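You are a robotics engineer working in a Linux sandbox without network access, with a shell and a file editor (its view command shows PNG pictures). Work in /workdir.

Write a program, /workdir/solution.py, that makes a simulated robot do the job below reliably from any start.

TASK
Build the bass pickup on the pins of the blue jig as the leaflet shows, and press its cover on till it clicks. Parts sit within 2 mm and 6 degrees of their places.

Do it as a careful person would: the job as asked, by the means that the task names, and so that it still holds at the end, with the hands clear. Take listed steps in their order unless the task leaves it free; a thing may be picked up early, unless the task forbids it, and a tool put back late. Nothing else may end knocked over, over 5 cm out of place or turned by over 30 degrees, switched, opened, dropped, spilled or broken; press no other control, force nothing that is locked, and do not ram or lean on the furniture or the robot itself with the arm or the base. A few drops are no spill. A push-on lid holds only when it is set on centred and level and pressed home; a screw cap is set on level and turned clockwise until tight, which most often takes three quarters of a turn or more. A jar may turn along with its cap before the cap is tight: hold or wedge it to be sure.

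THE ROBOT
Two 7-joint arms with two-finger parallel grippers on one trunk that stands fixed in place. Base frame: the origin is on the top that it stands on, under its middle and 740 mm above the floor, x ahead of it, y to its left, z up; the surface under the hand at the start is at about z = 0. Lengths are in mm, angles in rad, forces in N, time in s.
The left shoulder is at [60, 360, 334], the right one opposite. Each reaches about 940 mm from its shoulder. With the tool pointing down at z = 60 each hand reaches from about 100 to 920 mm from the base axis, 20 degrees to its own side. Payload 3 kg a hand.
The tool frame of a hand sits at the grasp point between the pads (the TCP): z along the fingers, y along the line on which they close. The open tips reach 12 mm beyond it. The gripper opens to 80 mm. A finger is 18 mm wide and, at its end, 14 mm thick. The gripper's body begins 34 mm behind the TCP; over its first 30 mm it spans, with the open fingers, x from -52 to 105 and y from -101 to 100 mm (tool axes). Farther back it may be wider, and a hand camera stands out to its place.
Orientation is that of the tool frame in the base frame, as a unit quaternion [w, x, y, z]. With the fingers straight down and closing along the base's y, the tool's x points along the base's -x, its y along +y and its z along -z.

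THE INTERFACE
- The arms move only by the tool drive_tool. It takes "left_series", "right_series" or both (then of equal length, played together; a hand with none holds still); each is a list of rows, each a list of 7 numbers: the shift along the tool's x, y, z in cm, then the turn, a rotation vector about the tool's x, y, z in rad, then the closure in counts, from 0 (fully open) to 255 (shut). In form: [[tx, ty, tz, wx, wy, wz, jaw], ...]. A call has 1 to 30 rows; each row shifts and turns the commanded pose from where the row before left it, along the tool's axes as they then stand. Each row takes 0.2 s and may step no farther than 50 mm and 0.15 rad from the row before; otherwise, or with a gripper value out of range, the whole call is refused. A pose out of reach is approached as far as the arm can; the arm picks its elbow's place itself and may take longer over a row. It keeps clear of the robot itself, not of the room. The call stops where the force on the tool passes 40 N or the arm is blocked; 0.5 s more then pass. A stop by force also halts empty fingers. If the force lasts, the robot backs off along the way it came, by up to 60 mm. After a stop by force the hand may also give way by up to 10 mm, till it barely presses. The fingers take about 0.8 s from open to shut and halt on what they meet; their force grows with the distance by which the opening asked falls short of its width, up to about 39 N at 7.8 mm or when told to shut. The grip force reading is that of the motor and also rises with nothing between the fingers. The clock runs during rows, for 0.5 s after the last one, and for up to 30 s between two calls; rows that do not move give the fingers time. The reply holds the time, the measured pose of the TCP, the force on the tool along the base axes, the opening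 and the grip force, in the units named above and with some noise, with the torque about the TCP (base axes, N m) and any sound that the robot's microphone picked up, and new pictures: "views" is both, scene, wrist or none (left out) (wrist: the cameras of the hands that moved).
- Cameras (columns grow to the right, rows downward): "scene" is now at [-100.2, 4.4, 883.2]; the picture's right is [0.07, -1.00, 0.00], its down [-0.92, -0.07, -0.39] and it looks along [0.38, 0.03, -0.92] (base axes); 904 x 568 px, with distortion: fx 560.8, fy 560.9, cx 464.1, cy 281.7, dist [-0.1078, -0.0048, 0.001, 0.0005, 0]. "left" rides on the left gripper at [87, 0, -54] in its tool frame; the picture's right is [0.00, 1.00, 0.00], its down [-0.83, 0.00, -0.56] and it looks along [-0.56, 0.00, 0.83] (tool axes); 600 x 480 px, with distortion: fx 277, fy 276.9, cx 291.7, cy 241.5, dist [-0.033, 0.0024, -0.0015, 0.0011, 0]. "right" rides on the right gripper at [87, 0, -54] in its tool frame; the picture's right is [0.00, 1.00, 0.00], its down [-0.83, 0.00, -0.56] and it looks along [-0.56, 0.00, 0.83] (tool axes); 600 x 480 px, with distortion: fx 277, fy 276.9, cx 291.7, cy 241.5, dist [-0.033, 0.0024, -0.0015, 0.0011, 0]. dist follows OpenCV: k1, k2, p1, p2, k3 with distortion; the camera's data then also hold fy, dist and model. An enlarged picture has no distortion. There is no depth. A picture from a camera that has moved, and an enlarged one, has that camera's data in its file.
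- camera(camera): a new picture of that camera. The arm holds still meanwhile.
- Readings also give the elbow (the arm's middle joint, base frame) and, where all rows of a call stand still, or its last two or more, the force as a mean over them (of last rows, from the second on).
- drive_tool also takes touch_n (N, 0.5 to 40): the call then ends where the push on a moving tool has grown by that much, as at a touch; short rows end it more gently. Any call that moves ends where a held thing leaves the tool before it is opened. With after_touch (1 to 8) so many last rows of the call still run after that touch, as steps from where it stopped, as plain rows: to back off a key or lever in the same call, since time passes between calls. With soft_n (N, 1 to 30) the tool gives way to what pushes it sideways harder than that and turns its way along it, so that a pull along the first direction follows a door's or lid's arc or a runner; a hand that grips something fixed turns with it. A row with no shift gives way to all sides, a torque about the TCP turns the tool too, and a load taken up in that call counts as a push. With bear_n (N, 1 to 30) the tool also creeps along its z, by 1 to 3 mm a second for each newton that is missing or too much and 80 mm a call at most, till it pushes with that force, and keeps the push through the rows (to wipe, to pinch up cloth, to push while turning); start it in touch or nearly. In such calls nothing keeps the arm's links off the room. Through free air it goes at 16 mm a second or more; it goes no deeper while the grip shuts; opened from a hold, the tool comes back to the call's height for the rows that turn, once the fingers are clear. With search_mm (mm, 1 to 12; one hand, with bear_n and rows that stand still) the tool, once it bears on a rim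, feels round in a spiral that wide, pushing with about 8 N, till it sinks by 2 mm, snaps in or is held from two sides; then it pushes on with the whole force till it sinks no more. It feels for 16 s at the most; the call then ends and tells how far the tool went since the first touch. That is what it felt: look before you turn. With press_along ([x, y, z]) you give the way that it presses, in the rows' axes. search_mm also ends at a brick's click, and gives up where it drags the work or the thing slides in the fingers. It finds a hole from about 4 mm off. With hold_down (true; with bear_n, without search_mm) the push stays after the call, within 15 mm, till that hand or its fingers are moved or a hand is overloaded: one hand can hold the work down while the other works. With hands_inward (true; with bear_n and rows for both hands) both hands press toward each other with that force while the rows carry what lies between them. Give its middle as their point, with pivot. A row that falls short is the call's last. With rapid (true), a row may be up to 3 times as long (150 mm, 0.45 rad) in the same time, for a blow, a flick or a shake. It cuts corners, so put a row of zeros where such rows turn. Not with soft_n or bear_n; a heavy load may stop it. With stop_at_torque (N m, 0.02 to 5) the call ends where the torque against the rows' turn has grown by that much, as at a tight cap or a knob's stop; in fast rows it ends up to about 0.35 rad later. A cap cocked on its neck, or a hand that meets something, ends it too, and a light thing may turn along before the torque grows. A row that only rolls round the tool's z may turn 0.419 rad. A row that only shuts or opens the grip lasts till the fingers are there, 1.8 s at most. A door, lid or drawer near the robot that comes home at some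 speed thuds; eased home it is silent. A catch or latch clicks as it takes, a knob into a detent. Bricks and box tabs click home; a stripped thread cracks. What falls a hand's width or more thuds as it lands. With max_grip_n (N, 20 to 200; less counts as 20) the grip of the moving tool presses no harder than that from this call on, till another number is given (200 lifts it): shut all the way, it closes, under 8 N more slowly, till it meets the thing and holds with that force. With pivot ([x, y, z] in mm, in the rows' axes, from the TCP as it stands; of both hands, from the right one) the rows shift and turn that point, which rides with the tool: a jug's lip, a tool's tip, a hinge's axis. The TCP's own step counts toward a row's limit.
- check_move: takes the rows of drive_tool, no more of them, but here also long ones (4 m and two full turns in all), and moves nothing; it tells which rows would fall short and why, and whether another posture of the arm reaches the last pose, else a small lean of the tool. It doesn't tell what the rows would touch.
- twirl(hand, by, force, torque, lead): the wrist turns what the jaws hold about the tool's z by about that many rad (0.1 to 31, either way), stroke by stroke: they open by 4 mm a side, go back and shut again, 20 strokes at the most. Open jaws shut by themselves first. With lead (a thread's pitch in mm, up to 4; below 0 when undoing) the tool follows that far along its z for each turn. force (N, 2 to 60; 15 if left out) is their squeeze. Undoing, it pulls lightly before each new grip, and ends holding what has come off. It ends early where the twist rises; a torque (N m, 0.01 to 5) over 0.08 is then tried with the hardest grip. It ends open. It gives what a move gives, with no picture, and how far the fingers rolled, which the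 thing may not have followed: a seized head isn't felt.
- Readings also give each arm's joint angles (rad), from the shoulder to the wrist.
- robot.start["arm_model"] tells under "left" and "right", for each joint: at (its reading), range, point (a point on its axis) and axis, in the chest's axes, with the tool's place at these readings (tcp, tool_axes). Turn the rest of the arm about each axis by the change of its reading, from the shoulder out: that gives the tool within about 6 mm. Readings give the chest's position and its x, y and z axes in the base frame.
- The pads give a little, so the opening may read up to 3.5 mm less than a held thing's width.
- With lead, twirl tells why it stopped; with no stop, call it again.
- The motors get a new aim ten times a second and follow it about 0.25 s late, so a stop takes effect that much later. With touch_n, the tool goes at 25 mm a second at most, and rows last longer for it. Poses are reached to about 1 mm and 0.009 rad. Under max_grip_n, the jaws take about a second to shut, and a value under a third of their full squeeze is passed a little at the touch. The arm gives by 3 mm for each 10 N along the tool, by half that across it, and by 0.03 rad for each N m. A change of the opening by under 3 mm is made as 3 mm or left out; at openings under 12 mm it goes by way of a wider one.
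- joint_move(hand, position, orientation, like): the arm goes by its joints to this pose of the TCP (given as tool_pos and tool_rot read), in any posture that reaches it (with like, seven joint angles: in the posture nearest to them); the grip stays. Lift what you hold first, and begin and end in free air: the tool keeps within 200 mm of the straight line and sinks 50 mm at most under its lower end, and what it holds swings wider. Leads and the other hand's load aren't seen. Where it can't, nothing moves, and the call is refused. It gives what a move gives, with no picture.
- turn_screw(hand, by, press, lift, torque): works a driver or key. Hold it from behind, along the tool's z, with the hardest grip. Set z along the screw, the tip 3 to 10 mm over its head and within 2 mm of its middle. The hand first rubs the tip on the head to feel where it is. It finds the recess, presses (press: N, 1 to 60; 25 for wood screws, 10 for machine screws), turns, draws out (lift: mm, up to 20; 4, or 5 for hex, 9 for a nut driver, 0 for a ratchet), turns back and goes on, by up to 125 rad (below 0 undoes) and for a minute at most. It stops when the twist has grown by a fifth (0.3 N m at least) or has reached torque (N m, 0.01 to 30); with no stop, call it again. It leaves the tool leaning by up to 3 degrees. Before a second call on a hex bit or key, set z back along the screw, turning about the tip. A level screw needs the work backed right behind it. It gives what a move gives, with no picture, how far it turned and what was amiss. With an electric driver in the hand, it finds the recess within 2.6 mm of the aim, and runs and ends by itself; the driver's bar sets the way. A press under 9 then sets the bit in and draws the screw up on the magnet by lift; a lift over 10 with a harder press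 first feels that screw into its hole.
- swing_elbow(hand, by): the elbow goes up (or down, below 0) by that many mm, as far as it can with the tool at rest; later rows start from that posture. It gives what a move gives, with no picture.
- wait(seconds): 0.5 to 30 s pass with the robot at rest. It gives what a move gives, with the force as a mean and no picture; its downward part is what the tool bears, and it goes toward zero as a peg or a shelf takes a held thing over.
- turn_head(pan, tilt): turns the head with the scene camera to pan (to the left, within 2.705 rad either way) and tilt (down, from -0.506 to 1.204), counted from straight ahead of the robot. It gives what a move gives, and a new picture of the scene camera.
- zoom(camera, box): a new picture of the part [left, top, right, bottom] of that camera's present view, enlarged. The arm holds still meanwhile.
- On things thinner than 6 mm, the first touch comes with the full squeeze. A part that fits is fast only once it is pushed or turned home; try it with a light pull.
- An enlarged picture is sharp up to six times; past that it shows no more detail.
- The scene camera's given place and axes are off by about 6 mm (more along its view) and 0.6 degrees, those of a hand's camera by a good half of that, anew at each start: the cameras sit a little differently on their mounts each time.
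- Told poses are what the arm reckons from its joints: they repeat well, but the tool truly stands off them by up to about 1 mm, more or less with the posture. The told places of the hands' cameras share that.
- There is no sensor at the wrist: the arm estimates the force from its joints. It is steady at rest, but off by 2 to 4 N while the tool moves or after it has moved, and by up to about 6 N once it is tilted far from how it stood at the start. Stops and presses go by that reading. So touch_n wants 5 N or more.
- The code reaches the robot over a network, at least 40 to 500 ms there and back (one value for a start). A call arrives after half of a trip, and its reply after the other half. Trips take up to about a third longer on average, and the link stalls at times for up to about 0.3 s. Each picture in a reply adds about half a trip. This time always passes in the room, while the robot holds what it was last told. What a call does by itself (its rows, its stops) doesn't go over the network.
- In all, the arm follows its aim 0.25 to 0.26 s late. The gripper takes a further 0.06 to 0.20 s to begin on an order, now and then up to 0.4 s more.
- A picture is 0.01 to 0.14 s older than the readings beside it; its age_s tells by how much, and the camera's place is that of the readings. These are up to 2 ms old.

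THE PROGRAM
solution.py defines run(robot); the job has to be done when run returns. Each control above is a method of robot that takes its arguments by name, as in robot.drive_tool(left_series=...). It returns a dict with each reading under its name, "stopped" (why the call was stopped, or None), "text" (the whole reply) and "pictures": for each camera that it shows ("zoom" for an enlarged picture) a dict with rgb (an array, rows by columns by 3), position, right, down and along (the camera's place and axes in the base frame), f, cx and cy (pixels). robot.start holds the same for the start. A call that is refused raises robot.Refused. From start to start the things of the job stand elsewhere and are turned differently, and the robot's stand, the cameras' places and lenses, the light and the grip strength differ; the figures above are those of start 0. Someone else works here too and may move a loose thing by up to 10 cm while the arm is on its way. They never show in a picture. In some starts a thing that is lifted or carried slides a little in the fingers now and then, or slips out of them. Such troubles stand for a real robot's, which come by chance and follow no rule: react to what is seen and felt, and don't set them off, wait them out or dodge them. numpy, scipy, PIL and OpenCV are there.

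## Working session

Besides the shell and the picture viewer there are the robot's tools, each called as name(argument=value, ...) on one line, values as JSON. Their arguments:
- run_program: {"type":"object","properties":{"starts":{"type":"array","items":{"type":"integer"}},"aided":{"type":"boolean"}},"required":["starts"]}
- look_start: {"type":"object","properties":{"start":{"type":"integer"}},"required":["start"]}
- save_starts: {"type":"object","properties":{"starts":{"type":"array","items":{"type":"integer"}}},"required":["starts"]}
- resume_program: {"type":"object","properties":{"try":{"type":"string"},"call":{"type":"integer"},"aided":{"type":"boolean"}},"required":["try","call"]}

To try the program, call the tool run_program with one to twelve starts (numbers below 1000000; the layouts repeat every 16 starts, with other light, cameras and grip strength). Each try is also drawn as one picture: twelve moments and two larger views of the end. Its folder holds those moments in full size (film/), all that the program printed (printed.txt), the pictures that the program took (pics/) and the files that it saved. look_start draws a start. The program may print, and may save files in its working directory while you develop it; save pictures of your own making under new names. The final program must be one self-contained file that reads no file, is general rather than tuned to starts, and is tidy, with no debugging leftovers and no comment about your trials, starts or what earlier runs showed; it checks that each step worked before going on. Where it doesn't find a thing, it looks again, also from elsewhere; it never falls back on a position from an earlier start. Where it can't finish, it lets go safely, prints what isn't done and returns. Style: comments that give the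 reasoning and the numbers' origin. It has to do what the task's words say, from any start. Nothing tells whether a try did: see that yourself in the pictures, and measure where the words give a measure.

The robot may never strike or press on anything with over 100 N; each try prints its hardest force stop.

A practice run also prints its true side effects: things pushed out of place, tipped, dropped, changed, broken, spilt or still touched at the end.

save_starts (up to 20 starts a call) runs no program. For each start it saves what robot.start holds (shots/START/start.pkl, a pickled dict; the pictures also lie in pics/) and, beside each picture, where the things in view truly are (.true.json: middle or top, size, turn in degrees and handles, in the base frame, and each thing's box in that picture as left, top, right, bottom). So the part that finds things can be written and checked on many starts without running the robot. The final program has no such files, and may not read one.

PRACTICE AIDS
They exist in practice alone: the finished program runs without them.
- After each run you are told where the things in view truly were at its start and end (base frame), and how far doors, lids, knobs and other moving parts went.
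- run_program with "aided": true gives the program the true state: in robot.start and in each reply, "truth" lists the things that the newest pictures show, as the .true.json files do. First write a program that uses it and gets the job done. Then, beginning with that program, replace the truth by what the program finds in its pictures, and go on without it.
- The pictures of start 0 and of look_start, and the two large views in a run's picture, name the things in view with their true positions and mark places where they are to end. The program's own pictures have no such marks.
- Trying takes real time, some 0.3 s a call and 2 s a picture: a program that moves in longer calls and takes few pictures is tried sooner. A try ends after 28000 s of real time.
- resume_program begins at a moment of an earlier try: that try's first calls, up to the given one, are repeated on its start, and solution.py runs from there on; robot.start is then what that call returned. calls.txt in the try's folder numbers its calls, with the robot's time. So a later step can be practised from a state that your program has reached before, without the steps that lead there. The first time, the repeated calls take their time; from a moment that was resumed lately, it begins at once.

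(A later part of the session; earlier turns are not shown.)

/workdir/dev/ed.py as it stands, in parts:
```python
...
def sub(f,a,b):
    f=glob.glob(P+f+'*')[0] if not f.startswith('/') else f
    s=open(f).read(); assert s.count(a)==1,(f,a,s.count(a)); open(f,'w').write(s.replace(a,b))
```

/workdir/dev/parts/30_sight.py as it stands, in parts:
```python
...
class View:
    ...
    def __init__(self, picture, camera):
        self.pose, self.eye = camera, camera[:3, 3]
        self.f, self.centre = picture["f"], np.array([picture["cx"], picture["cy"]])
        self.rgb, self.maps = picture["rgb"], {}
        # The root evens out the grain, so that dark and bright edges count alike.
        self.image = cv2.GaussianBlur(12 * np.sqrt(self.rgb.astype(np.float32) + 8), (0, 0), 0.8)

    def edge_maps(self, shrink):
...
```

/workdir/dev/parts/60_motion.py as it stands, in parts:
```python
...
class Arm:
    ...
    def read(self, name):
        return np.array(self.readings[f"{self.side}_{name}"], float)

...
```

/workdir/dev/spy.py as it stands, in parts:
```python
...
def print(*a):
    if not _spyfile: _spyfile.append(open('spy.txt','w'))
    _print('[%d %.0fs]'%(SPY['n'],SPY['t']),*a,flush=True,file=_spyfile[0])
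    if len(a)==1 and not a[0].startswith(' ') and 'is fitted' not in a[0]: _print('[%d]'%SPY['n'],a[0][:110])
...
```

```bash
cd /workdir; cat dev/parts/75_eyes.py
```

```text
# ---------------------------------------------------------------- keeping track of the room
# What lies about, big things first: what is found hides and rules out what is looked for later.
COUNTS = {JIG: 1, BLOCK: 1, COVER: 1, PLATE: 1, COIL: 2, MAGNET: 1, SPACER: 2, POLE: 8}
TABLE = (-20, -1000), (680, 520)


def patch(xs, ys):
    """The corners of a rectangle on the table."""
    return np.array([(x, y, 0) for x in xs for y in ys], float)


class Eyes:
    """Keeps the room up to date: roughly by the scene camera, finely by the hands' cameras."""

    def __init__(self, robot, room, arms, planner):
        self.robot, self.room, self.arms, self.planner = robot, room, arms, planner
        self.scene = np.eye(4)            # from the told scene camera to the true one, in plan
        self.doubt = 25.0                 # 6 mm and 0.6 degrees, twice over, seen from 900 mm
        lens = robot.start["pictures"]["scene"]
        eye, along = np.array(lens["position"]), np.array(lens["along"])
        self.centre = (eye - along * eye[2] / along[2])[:2]   # of the work: where the head looks

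    def hiders(self, arm, view, *but):
        return self.room.hiders(*but) + [(view.tool, finger_boxes(arm.width))]

    def calibrate(self, arm):
        """Find where the hand's camera truly sits, from how it sees its own open fingers."""
        fingers = OpenFingers()
        points = fingers.outline(None)[0]
        views = [arm.look(apply(arm.tool, points[points[:, 1] * side > 0]), 9) for side in SIDES]
        for view in views:
            view.pose, view.eye = CAMERA, CAMERA[:3, 3]
        # Its told place is off by about 2 mm across its view and 5 mm along it: search five times that.
        guesses = [np.mean([sweep(fingers, pose(along * CAMERA[:3, 2]), view, [], 12, 0) for view in views], 0)
                   for along in np.arange(-24, 25, 3)]
        at, support = best_fit(fingers, guesses, (4, 4, 4, 0.35, 0.35, 0.35), views, (), 1.2)
        if support < 0.6:
            raise Setback(f"the {arm.side} camera does not make out its fingers")
        arm.mount = inverse(CAMERA) @ inverse(at) @ CAMERA

    # ---- from afar
    def scene_view(self, points=None):
        lens = self.robot.start["pictures"]["scene"]
        size, centre = np.array(lens["rgb"].shape[1::-1]), np.array([lens["cx"], lens["cy"]])
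        low, high = size * 0, size
        if points is not None:
            ray = (View(lens, self.scene @ told_camera(lens)).pixels(points) - centre) / lens["f"]
            uv = centre + ray * lens["f"] * (1 + lens["dist"][0] * np.minimum((ray ** 2).sum(1, keepdims=True), 1.5))
            low, high = np.clip(uv.min(0), 0, size - 60), np.clip(uv.max(0), 60, size)
        picture = self.robot.zoom(camera="scene", box=[*low.tolist(), *high.tolist()])["pictures"]["zoom"]
        return View(picture, self.scene @ told_camera(picture))

    def map(self, views, hiders=()):
        spheres = [MAST[MAST[:, 2] < 400], BASES] + [np.hstack(arm.model.spheres(arm.joints))[0] for arm in self.arms]
        return Map(views, *TABLE, self.centre, np.vstack(spheres), hiders)

    def maps(self):
        """The table as the scene camera sees it; then, for what the arms' bases hide from that
        one, as each hand sees it when it looks back at its base, and when it looks ahead."""
        for arm in self.arms:
            arm.travel(PARKED)
        tiles = [patch(xs, self.centre[1] + np.array(ys))
                 for xs in ((-10, 320), (280, 610)) for ys in ((-540, -30), (-110, 400))]
        table = self.map([self.scene_view(points) for points in tiles + [None]])
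        self.room.fixtures = [(at, boxes, doubt + self.doubt) for at, boxes, doubt in table.fixtures()]
        self.planner.spots = table.spots()
        yield table
        for (turn, bands), arm in itertools.product(((-np.pi, ((-20, 230), (190, 440))), (0, ((350, 620),))), self.arms):
            arm.set_opening(80)
            arm.travel(PARKED + np.eye(7)[6] * turn)
            views = [arm.look(patch(xs, arm.model.shoulder[1] + np.array(ys)), 0)
                     for xs in bands for ys in ((-350, -90), (-130, 130), (90, 350))]
            table = self.map(views, [(views[0].tool, finger_boxes(80))])
            arm.travel(PARKED)
            yield table

    def survey(self, counts):
        """Find the loose things anew. One that a close look did not bear out is kept as something
        to steer round, but the search goes on as if it were missing."""
        before, tables = self.room.things, []
        things = [t for t in before if t.perched or t.fitted]

        def missing():
            return {shape: count - sum(t.shape is shape and not self.planner.doubted(t) for t in things)
                    for shape, count in counts.items()}

        for table in self.maps():
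            self.planner.ghosts = [ghost for ghost in self.planner.ghosts if not table.is_bare(ghost)]
            wanted = missing()
            for thing in self.planner.ghosts:
                wanted[thing.shape] += wanted[thing.shape] > 0
            things += table.find(wanted, things)
            # What is not made out stays where it was last seen, unless the table is bare there.
            for thing in before:
                if missing().get(thing.shape, 0) > 0 and not (table.is_bare(thing) or any(map(thing.overlaps, things))):
                    things.append(thing)
            self.room.things, before = things, []
            if max(missing().values()) <= 0:
                break
            tables.append(table)
        for table, shape in itertools.product(tables, self.room.fallen):
            sure = [t for t in things if t.shape is not shape or not self.planner.doubted(t)]
            thing = missing()[shape] > 0 and table.find_fallen(shape, sure)
            if thing:
                self.room.things = things = sure + [thing]
                self.planner.ghosts = [ghost for ghost in self.planner.ghosts if ghost.shape is not shape]
        # A part's own place is a spot, too, once it is lifted.
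        own = [t.middle[:2] for t in self.room.loose(*GRIPS) if not t.perched]
        self.planner.spots = np.vstack([self.planner.spots, *own])

    def find_jig(self):
        """Find the jig and measure it by hand; the difference corrects the scene camera."""
        self.survey({JIG: 1})
        if not self.room.things:
            raise Setback("the jig is not in sight")
        jig = self.room.things[0]
        seen, arm = level(jig.at), self.view_from_side(jig, 60)
        for radius in (40, 4):
            view = arm.look(jig.corners(), radius)
            if not jig.measure(view, self.hiders(arm, view, jig), radius, 3 * DEG):
                raise Setback("the jig does not show from close by")
        jig.fitted = True
        self.scene, self.doubt = flat(0, 0, 0, -jig.at[2, 3]) @ level(jig.at) @ inverse(seen) @ flat(0, 0, 0, seen[2, 3]), 0.0
        self.centre = jig.at[:2, 3]
        return jig

    # ---- from close by
    def view_from_side(self, thing, tips, yaws=SQUARE + ASLANT):
        """Bring a hand over a thing with its camera beside it, where heights show best."""
        solids, ways = self.room.solids(), []
        for arm, yaw in itertools.product(self.arms, yaws):
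            posture, cost = self.planner.reach(arm, fingertips(level(thing.at), yaw * DEG, -15, tips, 0), solids)
            if posture is not None:
                ways.append((cost + 0.3 * abs(posture - arm.joints).max() + 2 * arm.parked + 2 * (yaw in ASLANT), arm, posture))
        if not ways:
            raise Setback("no hand gets a view of the jig")
        _, arm, posture = min(ways, key=lambda way: way[0])
        arm.other.travel(PARKED)
        arm.set_opening(80)
        arm.travel(posture)
        return arm

    def disbelieve(self, thing):
        self.room.things.remove(thing)
        self.planner.ghosts.append(thing)

    def examine(self, arm, thing):
        """Measure a loose thing from above it, and with it those round it."""
        view, rough = arm.look(thing.corners(), 30), thing.middle
        if not any(thing.measure(view, self.hiders(arm, view, thing), radius, 6 * DEG) for radius in (11, 25)):
            self.disbelieve(thing)
            raise Setback(f"the {thing.shape.name} is not where it was seen")
        self.planner.ghosts = [ghost for ghost in self.planner.ghosts if apart(ghost.at, thing.at) > 12]
        error, thing.exact = (thing.middle - rough)[:2] * (not thing.exact), True
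        near = [t for t in self.room.things if not (t.exact or t.fitted) and apart(t.at, thing.at) < 60 + t.shape.size[0]]
        if near:
            view = arm.look(np.vstack([t.corners() for t in near]), 6)
        for other in near:
            other.at = shifted(other.at, *error * (np.hypot(*error) < 6))
            if view.shows(other.corners()).mean() > 0.7:
                other.exact = other.measure(view, self.hiders(arm, view, other), 6, 3 * DEG)

    def check_hold(self, arm):
        """Measure the held part in the fingers. It can slide along the pads and turn between them."""
        thing = arm.held
        view = arm.look(thing.corners(), 8)
        hiders, round_ = self.hiders(arm, view, thing), thing.shape is POLE
        at, support = fit(thing.shape, view.tool @ arm.hold, (1.5, 1.5, 0.6, 1, 1, 0.01) if round_ else (1.5, 1, 0.6, 1, 0.25, 1),
                          [view], hiders, 1.2)
        if support < 0.8:
            slides = itertools.product((0, -2.5, 2.5, -5, 5), (0, 2.5, 5), (0, -4, 4, -8, 8))
            guesses = [view.tool @ pose((x, 0, 8 + z), (0, turn * DEG, 0)) @ pose((0, 0, -8)) @ arm.hold for x, z, turn in slides]
            slid = best_fit(thing.shape, guesses, (2, 2, 2, 3, 3, 0.01) if round_ else (3, 1, 2, 1, 3, 1), [view], hiders, 2.0)
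            at, support = slid if slid[1] > support + 0.08 else (at, support)
        if support < 0.55:
            raise Setback(f"the {thing.shape.name} does not show in the fingers")
        arm.hold = inverse(view.tool) @ at
        thing.at = arm.tool @ arm.hold

    def check_base(self, arm, base, *but):
        """Measure what a part goes on. All that sits on the jig moves with it, since the looks
        differ by the errors of arm and camera."""
        view = arm.look(base.corners(), 6)
        hiders = self.hiders(arm, view, base, *but)
        guess = sweep(base.shape, level(base.at), view, hiders, 3, DEG)
        at, support = fit(base.shape, guess, (3, 3, 0.7, 0.2, 0.2, 2), [view], hiders, 0.8)
        if support < 0.55:
            raise Setback(f"the {base.shape.name} does not show on the jig")
        change = at @ inverse(base.at)
        for thing in self.room.things:
            if thing.fitted:
                thing.at = change @ thing.at

    def check_seat(self, thing, seat):
        """Measure a part that was let go over its place, and again from elsewhere if that leaves a
        doubt. Whether it sits there: a rim that it may have caught on lifts one side by 3 mm or more."""
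        thing.at, thing.perched, sits = seat.base.at @ pose(seat.place), True, None
        doubt = np.array((0.3, 0.3, 2, 1, 1, 0.01) if thing.shape is POLE else (0.6, 0.3, 1.5, 0.5, 2, 0.3))
        caught = [pose((0, 0, z)) for z in np.arange(0, seat.entry + 2, 2)]
        caught += [pose((0, side, 1.5), (side * 3 / thing.shape.size[1], 0, 0)) for side in SIDES]
        for yaws in (SQUARE + ASLANT, ASLANT):
            arm = self.view_from_side(seat.base, 15, yaws)
            self.check_base(arm, seat.base)
            goal = seat.base.at @ pose(seat.place)
            view = arm.look(np.vstack([thing.corners(goal @ way) for way in caught]), 5)
            hiders = self.hiders(arm, view, thing)
            at, support = fit(thing.shape, goal, doubt, [view], hiders, 1.2)
            if support < 0.8:
                raised = best_fit(thing.shape, [goal @ way for way in caught], 2 * doubt, [view], hiders, 2.0)
                at, support = raised if raised[1] > support + 0.08 else (at, support)
            if support > 0.55:
                thing.at = at
                sits = apart(at, goal) < 1.8 and abs(thing.corners() - thing.corners(goal))[:, 2].max() < 2
            if sits and support > 0.75:
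                break
        if sits is None and not thing.fitted:
            self.room.lose(thing)
        return bool(sits)
```

```bash
cd /workdir; cat dev/parts/80_job.py; cat dev/drop.py; cat dev/spy.py; cat dev/sp.sh dev/build.py dev/ed.py
```

```text
# ---------------------------------------------------------------- the job
# Where to try again when a part meets a rim: mm along and across it, about its play in the seat.
NUDGES = ((0, 0), (0, 0), (0.7, 0), (-0.7, 0), (0, 0.5), (0, -0.5), (1.4, 0), (-1.4, 0))
PLAY = 5.0
ROUNDS = 8


class Unfinished(Exception):
    """A step failed in every round."""


class Job:
    """Builds the pickup part by part, with one arm at a time."""

    def __init__(self, robot):
        self.robot, self.room, readings = robot, Room(), dict(robot.start)
        self.arms = [Arm(robot, side, self.room, readings) for side in ("right", "left")]
        self.arms[0].other, self.arms[1].other = self.arms[::-1]
        self.planner = Planner(self.room, self.arms)
        self.eyes = Eyes(robot, self.room, self.arms, self.planner)
        self.stale = True                 # the table has to be looked over before the next move

    def build(self):
        """The leaflet's steps. The places follow from the parts' sizes."""
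        # Until the leaflets are seen, the hands keep out of the room that they may take.
        self.room.fixtures = [(LEVEL, np.array([[(450, -900, 0), (900, 900, 270)]]), 0)]
        for arm in self.arms:
            self.insist(f"setting up the {arm.side} arm", self.set_up, arm)
        jig = self.insist("finding the jig", self.eyes.find_jig)
        plate = self.fit_part(Seat(PLATE, jig, (0, 0, 19.3), entry=9, tips=4, offsets=[-38]))
        for side in SIDES:
            self.fit_part(Seat(SPACER, plate, (0, side * 20.95, 1.9), entry=12.5, tips=3.6, offsets=[0, 20, -20]))
        self.fit_part(Seat(MAGNET, plate, (0, 0, 1.9), entry=12.5, tips=5, offsets=[0, 20, -20]))
        # One finger of the second coil comes down over the first, so that coil is held higher.
        coils = [self.fit_part(Seat(COIL, plate, (0, -ROW_Y, 9.8), entry=4.6, tips=6, offsets=[0, 19, -19])),
                 self.fit_part(Seat(COIL, plate, (0, ROW_Y, 9.8), entry=13, tips=10, offsets=[0, 19, -19]))]
        for coil, x in itertools.product(coils, POLE_XS):
            self.fit_part(Seat(POLE, coil, (x, 0, -5), entry=18, tips=17, offsets=GRIPS[POLE][1]))
        seat = Seat(COVER, plate, (0, 0, 1.9), entry=27, tips=8, offsets=[0])
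        self.insist("checking the cover", self.eyes.check_seat, self.fit_part(seat), seat)

    def insist(self, what, step, *details):
        """Repeat a step till it gives a result, from cleared hands after each setback."""
        troubled = False
        for _ in range(ROUNDS):
            try:
                if troubled:
                    self.clear_hands()
                troubled, result = False, step(*details)
                if result:
                    return result
            except (Setback, self.robot.Refused) as why:
                print(f"{what}: {why}")
                troubled = self.stale = True
        raise Unfinished(what)

    def set_up(self, arm):
        arm.drive((shifted(arm.aim, z=max(0, 350 - arm.aim[2, 3])), 40))
        arm.travel(PARKED)
        self.eyes.calibrate(arm)
        return True

    def fit_part(self, seat):
        thing = self.insist(f"fitting the {seat.shape.name}", self.make_move, seat)
        print(f"the {seat.shape.name} is fitted")
        return thing

    def make_move(self, seat):
        """One move toward filling a seat. Gives the part once it sits there."""
        if self.stale:
            self.eyes.survey(COUNTS)
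            self.stale = False
        move = self.planner.next_move(seat)
        try:
            move = self.approach(move, seat)
            (self.take if move.grip.width else self.drag)(move)
            if move.arm.held:
                return self.insert(move, seat) if move.seated else self.put_down(move.arm, move.goal)
            if move.seated and not move.grip.width:
                return self.confirm(move.thing, seat)
        except Setback:
            self.planner.failed.append(move.grip.tool)
            raise

    # ---- getting hold of a part
    def approach(self, move, seat):
        """Bring a hand over a part and look at it, till the best move starts from right there."""
        for _ in range(5):
            arm, last = move.arm, move
            arm.other.travel(PARKED)
            arm.set_opening(80)
            arm.travel(move.posture)
            self.eyes.examine(arm, move.thing)
            move = self.planner.next_move(seat)
            if move.thing is last.thing and move.arm is arm:
                arm.travel(move.posture)
                return move
        raise Setback("each look changes the plan")

    def come_down(self, move):
        """Lower the fingers from the hover to the grip, feeling for anything in their way."""
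        arm, tool = move.arm, move.grip.tool
        arm.opening = move.grip.opening
        arm.drive((shifted(tool, z=HOVER), 10), (shifted(tool, z=HOVER), 10))
        if not arm.can_drive(tool):
            raise Setback("the arm cannot get down to it")
        arm.drive((shifted(tool, z=6), 5), (tool, 3), touch_n=8)
        if np.linalg.norm(between(tool, arm.tool)[:3]) > 2:
            raise Setback("the fingers met something on their way down")

    def take(self, move):
        arm, thing = move.arm, move.thing
        self.come_down(move)
        arm.set_opening(0)
        # The pads give, so the opening reads up to 3.5 mm less than the width.
        if not -3.5 < arm.width - move.grip.width < 1.5:
            why = Setback(f"the fingers closed to {arm.width} mm, which is not the {thing.shape.name}")
            arm.set_opening(max(move.grip.opening, arm.width + 5))
            self.eyes.disbelieve(thing)
            raise why
        # Only its width tells a spacer that lies on its side: 7.8 reads as 6.5, and 6.8 as 5.5.
        if thing.shape is SPACER and arm.width > 6:
            thing.at = thing.at @ lying(SPACER)
            arm.set_opening(move.grip.opening)
        else:
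            arm.take_up(thing)
        arm.rise()

    def drag(self, move):
        arm = move.arm
        self.come_down(move)
        start = shifted(move.grip.tool, z=-move.grip.press)
        end = move.goal @ inverse(move.thing.at) @ start
        reply = arm.drive((start, 1), (end, 4), touch_n=20)
        # The tips draw back first, so that they do not lift the part's edge.
        arm.drive((shifted(arm.aim, *unit(start[:2, 3] - end[:2, 3]) * 3 * (not move.grip.press)), 2))
        arm.rise()
        # Whether the part came along shows only in a new look; if not, the next try differs.
        self.planner.failed.append(move.grip.tool)
        self.room.lose(move.thing)
        self.stale = True
        if reply["stopped"]:
            raise Setback("the drag was stopped")

    # ---- getting rid of it
    def carry(self, arm, goal):
        """Bring the held part to HOVER mm over a pose, and see how it lies in the fingers then."""
        posture, _ = self.planner.reach(arm, goal @ inverse(arm.hold), self.room.solids(arm.held))
        if posture is None:
            raise Setback("the arm cannot bring it there")
        arm.travel(posture)

    def put_down(self, arm, goal):
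        thing = arm.held
        self.carry(arm, goal)
        tool = goal @ inverse(arm.hold)
        arm.drive((shifted(tool, z=8), 5), (shifted(tool, z=-0.7), 1.5), touch_n=8)
        arm.let_go(12)
        arm.rise()
        stands = thing.shape is POLE and abs(goal[2, 2]) > 0.7
        thing.at, thing.exact, thing.perched = flat(*thing.middle[:2]) if stands else goal, False, False

    def lower(self, move, seat):
        """Lower the held part into its seat, as far as the fingers have room."""
        arm, thing, base = move.arm, move.thing, seat.base
        place = inverse(base.at) @ move.goal
        self.carry(arm, shifted(move.goal, z=seat.entry / 2))
        for nudge in NUDGES:
            self.eyes.check_hold(arm)
            self.eyes.check_base(arm, base)
            goal = base.at @ flat(*nudge) @ place
            tool, heights = goal @ inverse(arm.hold), np.arange(0, seat.entry, 0.25)
            room = self.room.solids(thing).box_gaps([shifted(tool, z=z) for z in heights],
                                                    finger_boxes(move.grip.width, move.grip.width + PLAY))
            low = heights[np.argmax(room > min(0.4, room.max() - 0.01))]
            over = shifted(tool, z=seat.entry + 4)
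            arm.drive((shifted(over, z=12), 5), (over, 4), touch_n=12)
            # The arm follows its aim to within 1 mm, and the seats have less play: aim off by as much.
            tool = shifted(tool, *np.clip(over - arm.tool, -1, 1)[:2, 3])
            arm.drive((shifted(tool, z=seat.entry + 2), 1.5), (shifted(tool, z=low), 1.5), touch_n=12)
            short = thing.at[2, 3] - goal[2, 3] - low
            if thing.shape is COVER and short < 4.5:
                arm.drive(*[(arm.aim, 1)] * 12, bear_n=28)
            if arm.clicked if thing.shape is COVER else short < 1.6:
                return
            arm.rise()
        raise Setback(f"the {thing.shape.name} does not go in")

    def insert(self, move, seat):
        arm, thing = move.arm, move.thing
        try:
            self.lower(move, seat)
            arm.let_go(PLAY)
        except Setback:
            # A part that slips out right over its seat may well have fallen into it.
            if arm.held or thing.shape is COVER or apart(thing.at, move.goal) > 5:
                raise
        arm.rise()
        return self.confirm(thing, seat)

    def confirm(self, thing, seat):
        if thing not in self.room.things:
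            self.room.things.append(thing)
        # A cover that has clicked is never taken again: the pickup would come off the jig with it.
        thing.fitted = thing.shape is COVER or self.eyes.check_seat(thing, seat)
        if not thing.fitted:
            raise Setback(f"the {thing.shape.name} does not sit at its place")
        return thing

    def clear_hands(self):
        """Lift the hands away, and put what they hold on an open spot."""
        for arm in self.arms:
            if arm.tool[2, 3] < 90:
                arm.rise()
            if arm.held:
                goal = self.planner.open_spot(arm, arm.joints, arm.held, arm.hold, arm.rest)
                if goal is None:
                    raise Setback(f"there is no room to put the {arm.held.shape.name} down")
                self.put_down(arm, goal)
        for arm in self.arms:
            arm.travel(PARKED)


def run(robot):
    job = Job(robot)
    try:
        job.build()
        print("the pickup is built and its cover has clicked")
    except Unfinished as step:
        print(f"not done: {step}, and the steps after it")
    try:
        job.insist("clearing the hands", lambda: job.clear_hands() or True)
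    except Unfinished as step:
        print(f"not done: {step}")
# ---- DEV ONLY: drops and misplacements on purpose
MODE=dict(p=0,most=0,miss=0.8,poles=0)
_rng=[]; _drops=[]
def rng(job):
    if not _rng: _rng.append(np.random.default_rng(int(abs(np.array(job.robot.start['pictures']['scene']['position'])).sum()*10)))
    return _rng[0]
_carry=Job.carry
def carry(s,arm,goal):
    r=rng(s); th=arm.held
    if len(_drops)<MODE['most'] and r.random()<(MODE['poles'] if th.shape is POLE else MODE['p']):
        share=r.choice([r.uniform(0,1),r.uniform(.7,1),1.0]); share=min(share,1)
        at=blend(th.at,shifted(goal,z=HOVER),share); at[:3,3]=th.at[:3,3]*(1-share)+shifted(goal,z=HOVER)[:3,3]*share+(*r.normal(size=2)*5,10)
        at[2,3]=max(at[2,3],65)
        q,_=s.planner.reach(arm,shifted(at,z=-HOVER)@inverse(arm.hold),s.room.solids(th,floor=-100))
        if q is not None:
            arm.travel(q); _drops.append(th.shape.name)
            k=arm.side+'_series'
            s.robot.drive_tool(**{k:[[0,0,0,0,0,0,int(255*(1-(arm.span+4)/80))]]*2})
            rep=s.robot.drive_tool(**{k:[[0,0,0,0,0,0,255]]}); SPY['n']+=1
            t=s.robot.r.camera(camera=arm.side)
            near=[(x['name'][-8:],np.round(x['centre']).tolist(),round(x['yaw']),round(x['tilt'])) for x in t.get('truth',[]) if th.shape.name in x['name'] and np.hypot(*(np.array(x['centre'])-th.middle)[:2])<70]
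            print('DROP %s at %s: %s'%(th.shape.name,th.middle.round(),near[:2]))
            arm.opening=0; arm.note(rep)
    return _carry(s,arm,goal)
Job.carry=carry
_lower=Job.lower; _missed=set()
def lower(s,move,seat):
    _lower(s,move,seat)
    th=move.thing; key=(th.shape.name,seat.place)
    if th.shape in(SPACER,MAGNET,COIL) and key not in _missed and rng(s).random()<MODE['miss']:
        _missed.add(key); arm=move.arm; r=rng(s)
        along=r.random()<.4; d=r.choice([-1,1])*r.uniform(1.3,2.2)
        up=seat.entry+1 if along or th.shape is COIL else 3.5
        v=seat.base.at[:3,0 if along else 1]*d
        arm.drive((shifted(arm.aim,z=up),3),(shifted(arm.aim,v[0],v[1],up),1))
        print('MISS %s %s %.1f'%(th.shape.name,'along' if along else 'across',d))
Job.lower=lower
# ---- DEV ONLY: instrumentation
import pickle, time, sys, traceback
np.set_printoptions(precision=2,suppress=True,linewidth=220)
SPY=dict(n=0,t=0,log=[],quiet=0,rd={})
def p6(a): return np.r_[a[:3,3],Rotation.from_matrix(a[:3,:3]).as_euler('xyz',degrees=True)]
def d6(a,b):
    d=between(a,b); d[3:]/=DEG; return d
_print=print
_spyfile=[]
def print(*a):
    if not _spyfile: _spyfile.append(open('spy.txt','w'))
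    _print('[%d %.0fs]'%(SPY['n'],SPY['t']),*a,flush=True,file=_spyfile[0])
    if len(a)==1 and not a[0].startswith(' ') and 'is fitted' not in a[0]: _print('[%d]'%SPY['n'],a[0][:110])
class SpyRobot:
    def __init__(s,r): s.r=r; s.start=r.start; s.Refused=r.Refused
    def __getattr__(s,name):
        def call(**k):
            SPY['n']+=1
            try: r=getattr(s.r,name)(**k)
            except s.r.Refused as e:
                SPY['n']-=1; print('  REFUSED',name,str(e)[:150],k.get('hand'),np.array(SPY['rd'].get(k.get('hand','')+'_joint angles',0)),np.array(k.get('like',0))); raise
            SPY['rd'].update(r)
            SPY['t']=r.get('time',SPY['t'])
            if 'pictures' in r and 'zoom' in r['pictures']: r['pictures']['zoom']['n']=SPY['n']
            side=k.get('hand') or ('left' if 'left_series' in k else 'right')
            if name=='check_move':
                if 'fall short' in r['text']: print('  check',r['text'][:200])
            elif name!='zoom':
                extra=[l for l in r['text'].split('\n') if l and not l.startswith(('time','left_','right_','chest','head','truth','[','right joints','left joints','stops so far'))]
                if r.get('stopped') or extra or 'bear_n' in k: print('  ',name,side,' / '.join(extra).replace('the force on the tool changed by as much as was asked; the commanded pose now lies on the row','TOUCH')[:330],'F',r[side+'_force'],'w',r[side+'_gripper_width'])
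                if 'left the tool' in (r.get('stopped') or ''):
                    SPY['n']+=2; s.r.wait(seconds=1); t=s.r.camera(camera=side); print('  SLIP at',r[side+'_tool_pos'],[(x['name'],x['centre'],x['yaw'],x['tilt']) for x in t.get('truth',[]) if np.hypot(*(np.array(x['centre'])-r[side+'_tool_pos'])[:2])<90])
            return r
        return call
_View=View.__init__
def _vi(s,picture,camera): _View(s,picture,camera); s.n=picture.get('n',0)
View.__init__=_vi
_fit,_best=fit,best_fit
def _rec(shape,guess,at,sup,views,hiders,doubt):
    who=[f.name for f in traceback.extract_stack() if f.name in('calibrate','find_jig','examine','check_hold','check_base','check_seat','merit')]
    if 'merit' in who or SPY['quiet']: return
    v=views[0]; name=getattr(shape,'name','fingers')
    print('   fit',who[-1] if who else '',name,'pic',v.n,'sup %.2f'%sup,'d',d6(guess,at),'at',p6(at))
    SPY['log'].append(dict(who=who,n=v.n,f=v.f,c=v.centre,pose=v.pose,tool=getattr(v,'tool',None),shape=name,guess=guess,at=at,sup=sup,hiders=list(hiders),doubt=doubt))
def fit(shape,guess,doubt,views,hiders=(),reach=1.5):
    at,sup=_fit(shape,guess,doubt,views,hiders,reach); _rec(shape,guess,at,sup,views,hiders,doubt); return at,sup
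def best_fit(shape,guesses,doubt,views,hiders,reach):
    SPY['quiet']+=1
    try: at,sup=_best(shape,guesses,doubt,views,hiders,reach)
    finally: SPY['quiet']-=1
    _rec(shape,guesses[0],at,sup,views,hiders,doubt); return at,sup
def _wrap(cls,name,after):
    f=getattr(cls,name)
    def g(s,*a,**k):
        t0=time.process_time(); r=f(s,*a,**k); after(s,r,time.process_time()-t0,*a,**k); return r
    setattr(cls,name,g)
_wrap(Planner,'next_move',lambda s,m,dt,seat: print(' PLAN',m.thing.shape.name,m.thing.middle[:2].round(),'' if m.thing.upright else 'LYING','seat' if m.seated else 'carry' if m.grip.width else 'drag',m.arm.side,'lean %.0f'%(np.arcsin(m.grip.tool[2,0])/DEG),'yaw %.0f'%(wrap(yaw_of(m.grip.tool)+np.pi)/DEG),'open %.1f'%m.grip.opening,'cost %.1f'%m.cost,'to',m.goal[:2,3].round(),'q',m.posture,'%.1fs'%dt))
_wrap(Map,'find',lambda s,F,dt,c,k: print(' FIND',{x.name:n for x,n in c.items() if n>0},'->',' '.join('%s%s(%.0f,%.0f|%.0f)'%(f.shape.name[:2],'' if f.upright else 'L',*f.middle[:2],100*f.support) for f in F),'%.1fs'%dt))
def _drv(s,r,dt,*legs,**o):
    if o: print('   drive',o,'off',d6(legs[-1][0],s.tool),'F',s.read('force'),'T',s.read('ft_torque'),'z %.1f'%s.tool[2,3])
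_wrap(Arm,'drive',_drv)
_wrap(Arm,'take_up',lambda s,r,dt,t: print('   took',t.shape.name,'w',s.width,'hold',p6(s.hold)))
_wrap(Eyes,'check_seat',lambda s,r,dt,t,seat: print('  SEAT',t.shape.name,r,d6(seat.base.at@pose(seat.place),t.at)))
_wrap(Map,'find_fallen',lambda s,t,dt,shape,k: print(' FALLEN',shape.name,t and (p6(t.at),t.support),'%.1fs'%dt))
_wrap(Eyes,'find_jig',lambda s,r,dt: print(' scene corr',p6(s.scene),'jig',p6(r.at)))
_nm=Planner.next_move
def _nm2(s,seat):
    try: return _nm(s,seat)
    except Setback as e:
        SPY['lost']=SPY.get('lost',0)+1
        if SPY['lost']>=2: raise Unfinished('DEV '+str(e))
        raise
Planner.next_move=_nm2
_run=run
def run(robot):
    try: _run(SpyRobot(robot))
    except Exception: print(' ',traceback.format_exc()); _print('CRASH',traceback.format_exc()[-350:])
    finally:
        pickle.dump(SPY['log'],open('log.pkl','wb'))
#!/bin/bash
# sp.sh RUN from to [grep]
awk -v a=$2 -v b=$3 '{n=substr($1,2)+0} n>=a&&n<=b' /workdir/runs/*$1/spy.txt | grep -E "${4:-.}" | sed -E 's/ +/ /g; s/\[ /[/g; s/ \]/]/g; s/ [0-9]+s\]/]/' | cut -c1-${W:-190}
"""python3 dev/build.py [extra files...]: parts (+ extra, for probes) -> solution.py"""
import glob,sys
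files=sorted(glob.glob('/workdir/dev/parts/*.py'))+sys.argv[1:]
open('/workdir/solution.py','w').write('\n\n\n'.join(open(f).read().strip('\n') for f in files)+'\n')
P='/workdir/dev/parts/'
import glob
def sub(f,a,b):
    f=glob.glob(P+f+'*')[0] if not f.startswith('/') else f
    s=open(f).read(); assert s.count(a)==1,(f,a,s.count(a)); open(f,'w').write(s.replace(a,b))
```

```bash
cd /workdir; ls runs | tail -35 | tr '\n' ' '; echo; ls shots | tr '\n' ' '; echo; ls pics | head -50 | tr '\n' ' '; ls shots/16 shots/16/pics; python3 - <<'E'
import json
d=json.load(open('/workdir/shots/16/pics/000_scene.true.json'))
print(type(d))
for x in (d if isinstance(d,list) else d.get('things',d)): print({k:v for k,v in x.items() if k in('name','centre','size','yaw','box')})
E
```

```text
020_start3 021_start0 022_start2 023_start0 023_start1 023_start10 023_start11 023_start12 023_start13 023_start15 023_start4 023_start6 023_start7 023_start8 023_start9 024_start13 024_start3 024_start32 024_start34 024_start38 024_start5 025_start0 026_start6 027_start6 028_start36 028_start39 028_start45 028_start46 028_start48 028_start54 029_start48 030_start50 030_start51 030_start62 030_start63 
0 1 10 11 12 13 14 15 2 3 4 5 6 7 8 9 
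a.png b.png l0.png m.png m0.png m1.png m2.png m3.png ls: cannot access 'shots/16': No such file or directory
ls: cannot access 'shots/16/pics': No such file or directory
Traceback (most recent call last):
  File "<stdin>", line 2, in <module>
FileNotFoundError: [Errno 2] No such file or directory: '/workdir/shots/16/pics/000_scene.true.json'
```

View /workdir/start0/pics/000_scene.png

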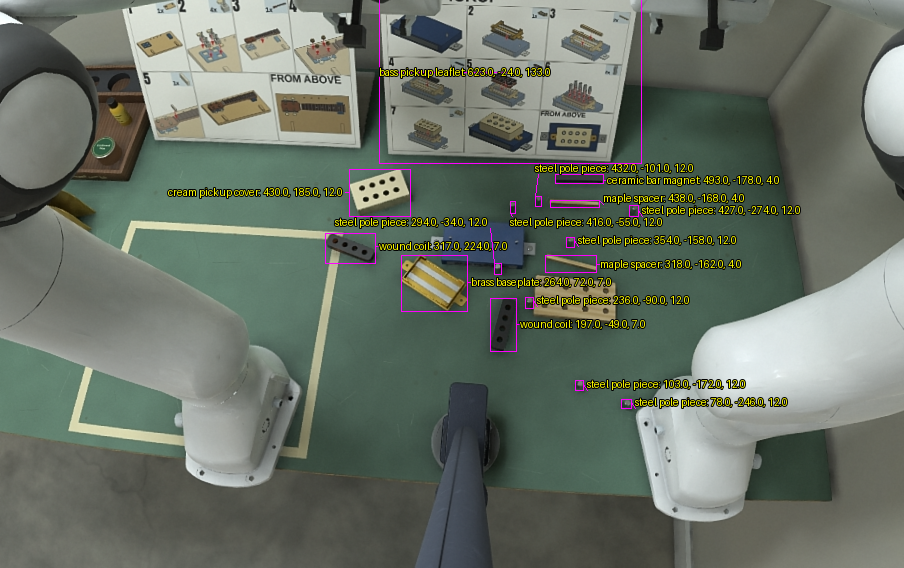

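```bash
cd /workdir; python3 - <<'E'
exec(open('/workdir/dev/ed.py').read())
sub('30',"""        # The root evens out the grain, so that dark and bright edges count alike.
        self.image = cv2.GaussianBlur(12 * np.sqrt(self.rgb.astype(np.float32) + 8), (0, 0), 0.8)
""","""        # The root evens out the grain, so that dark and bright edges count alike. A step in hue
        # counts double: unlike one in brightness, it cannot come from shading.
        image = cv2.GaussianBlur(12 * np.sqrt(self.rgb.astype(np.float32) + 8), (0, 0), 0.8)
        self.image = 2 * image - image.mean(2, keepdims=True)
""")
E
grep -n "MISS\|does not\|no grip\|no loose\|closed to\|slipped\|not where" runs/030_start62/spy.txt | cut -c1-150
```

```text
40:[72 119s] MISS spacer across -2.0
55:[101 167s] MISS spacer along -1.7
71:[126 207s] MISS magnet along 1.4
85:[150 247s] MISS coil along -2.0
92:[161 262s] fitting the coil: the coil does not sit at its place
115:[212 344s] MISS coil across 2.0
123:[223 359s] fitting the coil: the coil does not sit at its place
134:[262 416s] fitting the coil: no loose coil is in sight
142:[297 471s] not done: DEV no grip fits the coil, and the steps after it
```

```bash
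cd /workdir; grep -n "MISS\|does not\|no grip\|no loose\|closed to\|slipped\|not where\|met some" runs/030_start63/spy.txt | cut -c1-150
```

```text
11:[32 34s] fitting the baseplate: the baseplate is not where it was seen
41:[100 126s] MISS spacer across 1.4
49:[111 138s] fitting the spacer: the spacer does not sit at its place
67:[140 172s] fitting the spacer: the spacer does not sit at its place
107:[198 248s] fitting the spacer: the spacer does not sit at its place
118:[221 278s] fitting the spacer: the fingers closed to 0.0 mm, which is not the spacer
144:[286 354s] fitting the spacer: the spacer does not sit at its place
154:[305 383s] fitting the spacer: the fingers met something on their way down
167:[337 425s] fitting the spacer: the fingers closed to 0.0 mm, which is not the spacer
```

```bash
cd /workdir; W=210 dev/sp.sh 030_start62 195 300 ; cat runs/030_start62/printed.txt | tail -30 | cut -c1-200; ls runs/030_start62
```

```text
[195] FIND {'block': 1, 'cover': 1, 'coil': 1, 'pole': 8} -> bl(252,-194|88) co(437,204|96) co(336,186|96) po(486,-182|88) po(499,-83|84) po(186,-195|84) po(469,-84|85) po(314,-191|81) po(416,-289|89) po(409,-5
[195] PLAN coil [336. 186.] seat right lean -0 yaw 71 open 31.7 cost 0.8 to [328. -7.] q [1.1 0.6 0.01 1.97 -0. 0.57 -0.15] 0.4s
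[199] fit examine coil pic 199 sup 0.93 d [1. 0.39 -1.24 0. 0.16 -0.17] at [336.84 186.18 -0.79 0.16 0.09 71.33]
[200] fit examine cover pic 200 sup 0.79 d [1.03 -0.48 -0.84 0.04 0.31 -0.19] at [437.17 202.84 0. 0.04 0.16 64.]
[200] PLAN coil [337. 186.] seat right lean 0 yaw 71 open 31.7 cost 0.2 to [328. -7.] q [1.1 0.61 0. 1.96 -0. 0.57 -0.14] 0.4s
[203] drive {'touch_n': 8} off [0.37 -0.43 0.31 0.12 0.17 -0.02] F [-1. -0.9 2.1] T [0.05 -0.01 0.02] z 20.9
[204] took coil w 22.6 hold [-0.46 0.51 21.79 -179.78 0.23 -179.98]
[208] fit check_hold coil pic 208 sup 0.93 d [0.04 -0.51 0.24 0.17 -0.08 0.07] at [328.71 -7.14 75.75 0.09 0.06 89.44]
[209] fit check_base baseplate pic 209 sup 0.94 d [-0.17 -0.24 0.33 -0.15 -0.09 -0.45] at [339.7 -8.43 19.84 -0.15 -0.09 90.01]
[210] drive {'touch_n': 12} off [0.04 -0.12 -0.04 -0.29 0.19 0.13] F [-0.6 -0.4 0.6] T [0.02 0.01 0.23] z 68.2
[211] drive {'touch_n': 12} off [0.29 -0.44 0.06 -0.29 0.19 0.13] F [-0.6 -1.2 1.4] T [0.2 -0.02 0.13] z 55.1
[212] MISS coil across 2.0
[218] fit check_base baseplate pic 218 sup 0.84 d [-0.15 -0.44 -0.13 -0.2 -0.02 -0.27] at [340.14 -8.58 19.71 -0.2 -0.02 89.74]
[219] fit check_seat coil pic 219 sup 0.37 d [0.06 0.63 1.06 -1.49 0.44 -0.01] at [327.28 -8.46 30.52 -1.69 0.42 89.72]
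[219] fit check_seat coil pic 219 sup 0.48 d [-0.05 0. -1.91 13.6 -0.14 0.51] at [327.91 -8.57 27.55 13.4 -0.22 90.23]
[222] fit check_base baseplate pic 222 sup 0.84 d [0.19 0.08 -0.19 -0.2 0.11 -0.06] at [340.06 -8.39 19.52 -0.2 0.11 89.67]
[223] fit check_seat coil pic 223 sup 0.39 d [0.7 0.22 1.18 0.76 -0.45 0.52] at [327.61 -7.6 30.45 0.57 -0.34 90.19]
[223] fit check_seat coil pic 223 sup 0.49 d [2.2 1.83 2.7 8.55 -0.83 0.65] at [326.01 -6.09 31.97 8.35 -0.76 90.26]
[223] SEAT coil False [-0.15 0.35 0.33 0.05 -0.2 0.34]
[223] fitting the coil: the coil does not sit at its place
[232] FIND {'block': 1, 'cover': 1, 'coil': 1, 'pole': 8} -> bl(252,-194|89) co(437,204|96) po(499,-84|84) po(409,-58|85) po(486,-182|85) po(186,-195|83) po(469,-84|84) po(314,-191|81) po(416,-289|88) po(86,-11
[244] FIND {'coil': 1} -> 0.1s
[256] FIND {'coil': 1} -> 0.1s
[259] FIND {'coil': 1} -> 0.1s
[262] FIND {'coil': 1} -> 0.1s
[262] FALLEN coil None 0.7s
[262] FALLEN coil None 2.2s
[262] FALLEN coil None 0.2s
[262] FALLEN coil None 0.1s
[262] FALLEN coil None 0.1s
[262] fitting the coil: no loose coil is in sight
[267] FIND {'block': 1, 'cover': 1, 'coil': 1, 'pole': 8} -> bl(252,-194|89) co(437,204|96) po(469,-84|89) po(486,-182|89) po(499,-84|83) po(186,-195|83) po(314,-191|82) po(416,-289|90) po(409,-58|80) po(86,-11
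[279] FIND {'coil': 1} -> 0.1s
[291] FIND {'coil': 1} -> 0.1s
[294] FIND {'coil': 1} -> 0.1s
[297] FIND {'coil': 1} -> 0.1s
[297] FALLEN coil None 0.7s
[297] FALLEN coil (array([322.95, -6.32, 27.81, 16.96, -0.34, 89.88]), np.float64(0.9129023302328332)) 2.5s
[297] not done: DEV no grip fits the coil, and the steps after it
[72] MISS spacer across -2.0
[101] MISS spacer along -1.7
[126] MISS magnet along 1.4
[150] MISS coil along -2.0
[161] fitting the coil: the coil does not sit at its place
[212] MISS coil across 2.0
[223] fitting the coil: the coil does not sit at its place
[262] fitting the coil: no loose coil is in sight
[297] not done: DEV no grip fits the coil, and the steps after it
calls.txt
film
film.png
log.pkl
pics
printed.txt
solution.py
spy.txt
```

```bash
cd /workdir; sed -i 's/^MODE=.*/MODE=dict(p=0.25,most=3,miss=0,poles=0.12)/' dev/drop.py; python3 dev/build.py dev/spy.py dev/drop.py; python3 -c "import ast;ast.parse(open('solution.py').read())"
```

```text
(no output)
```

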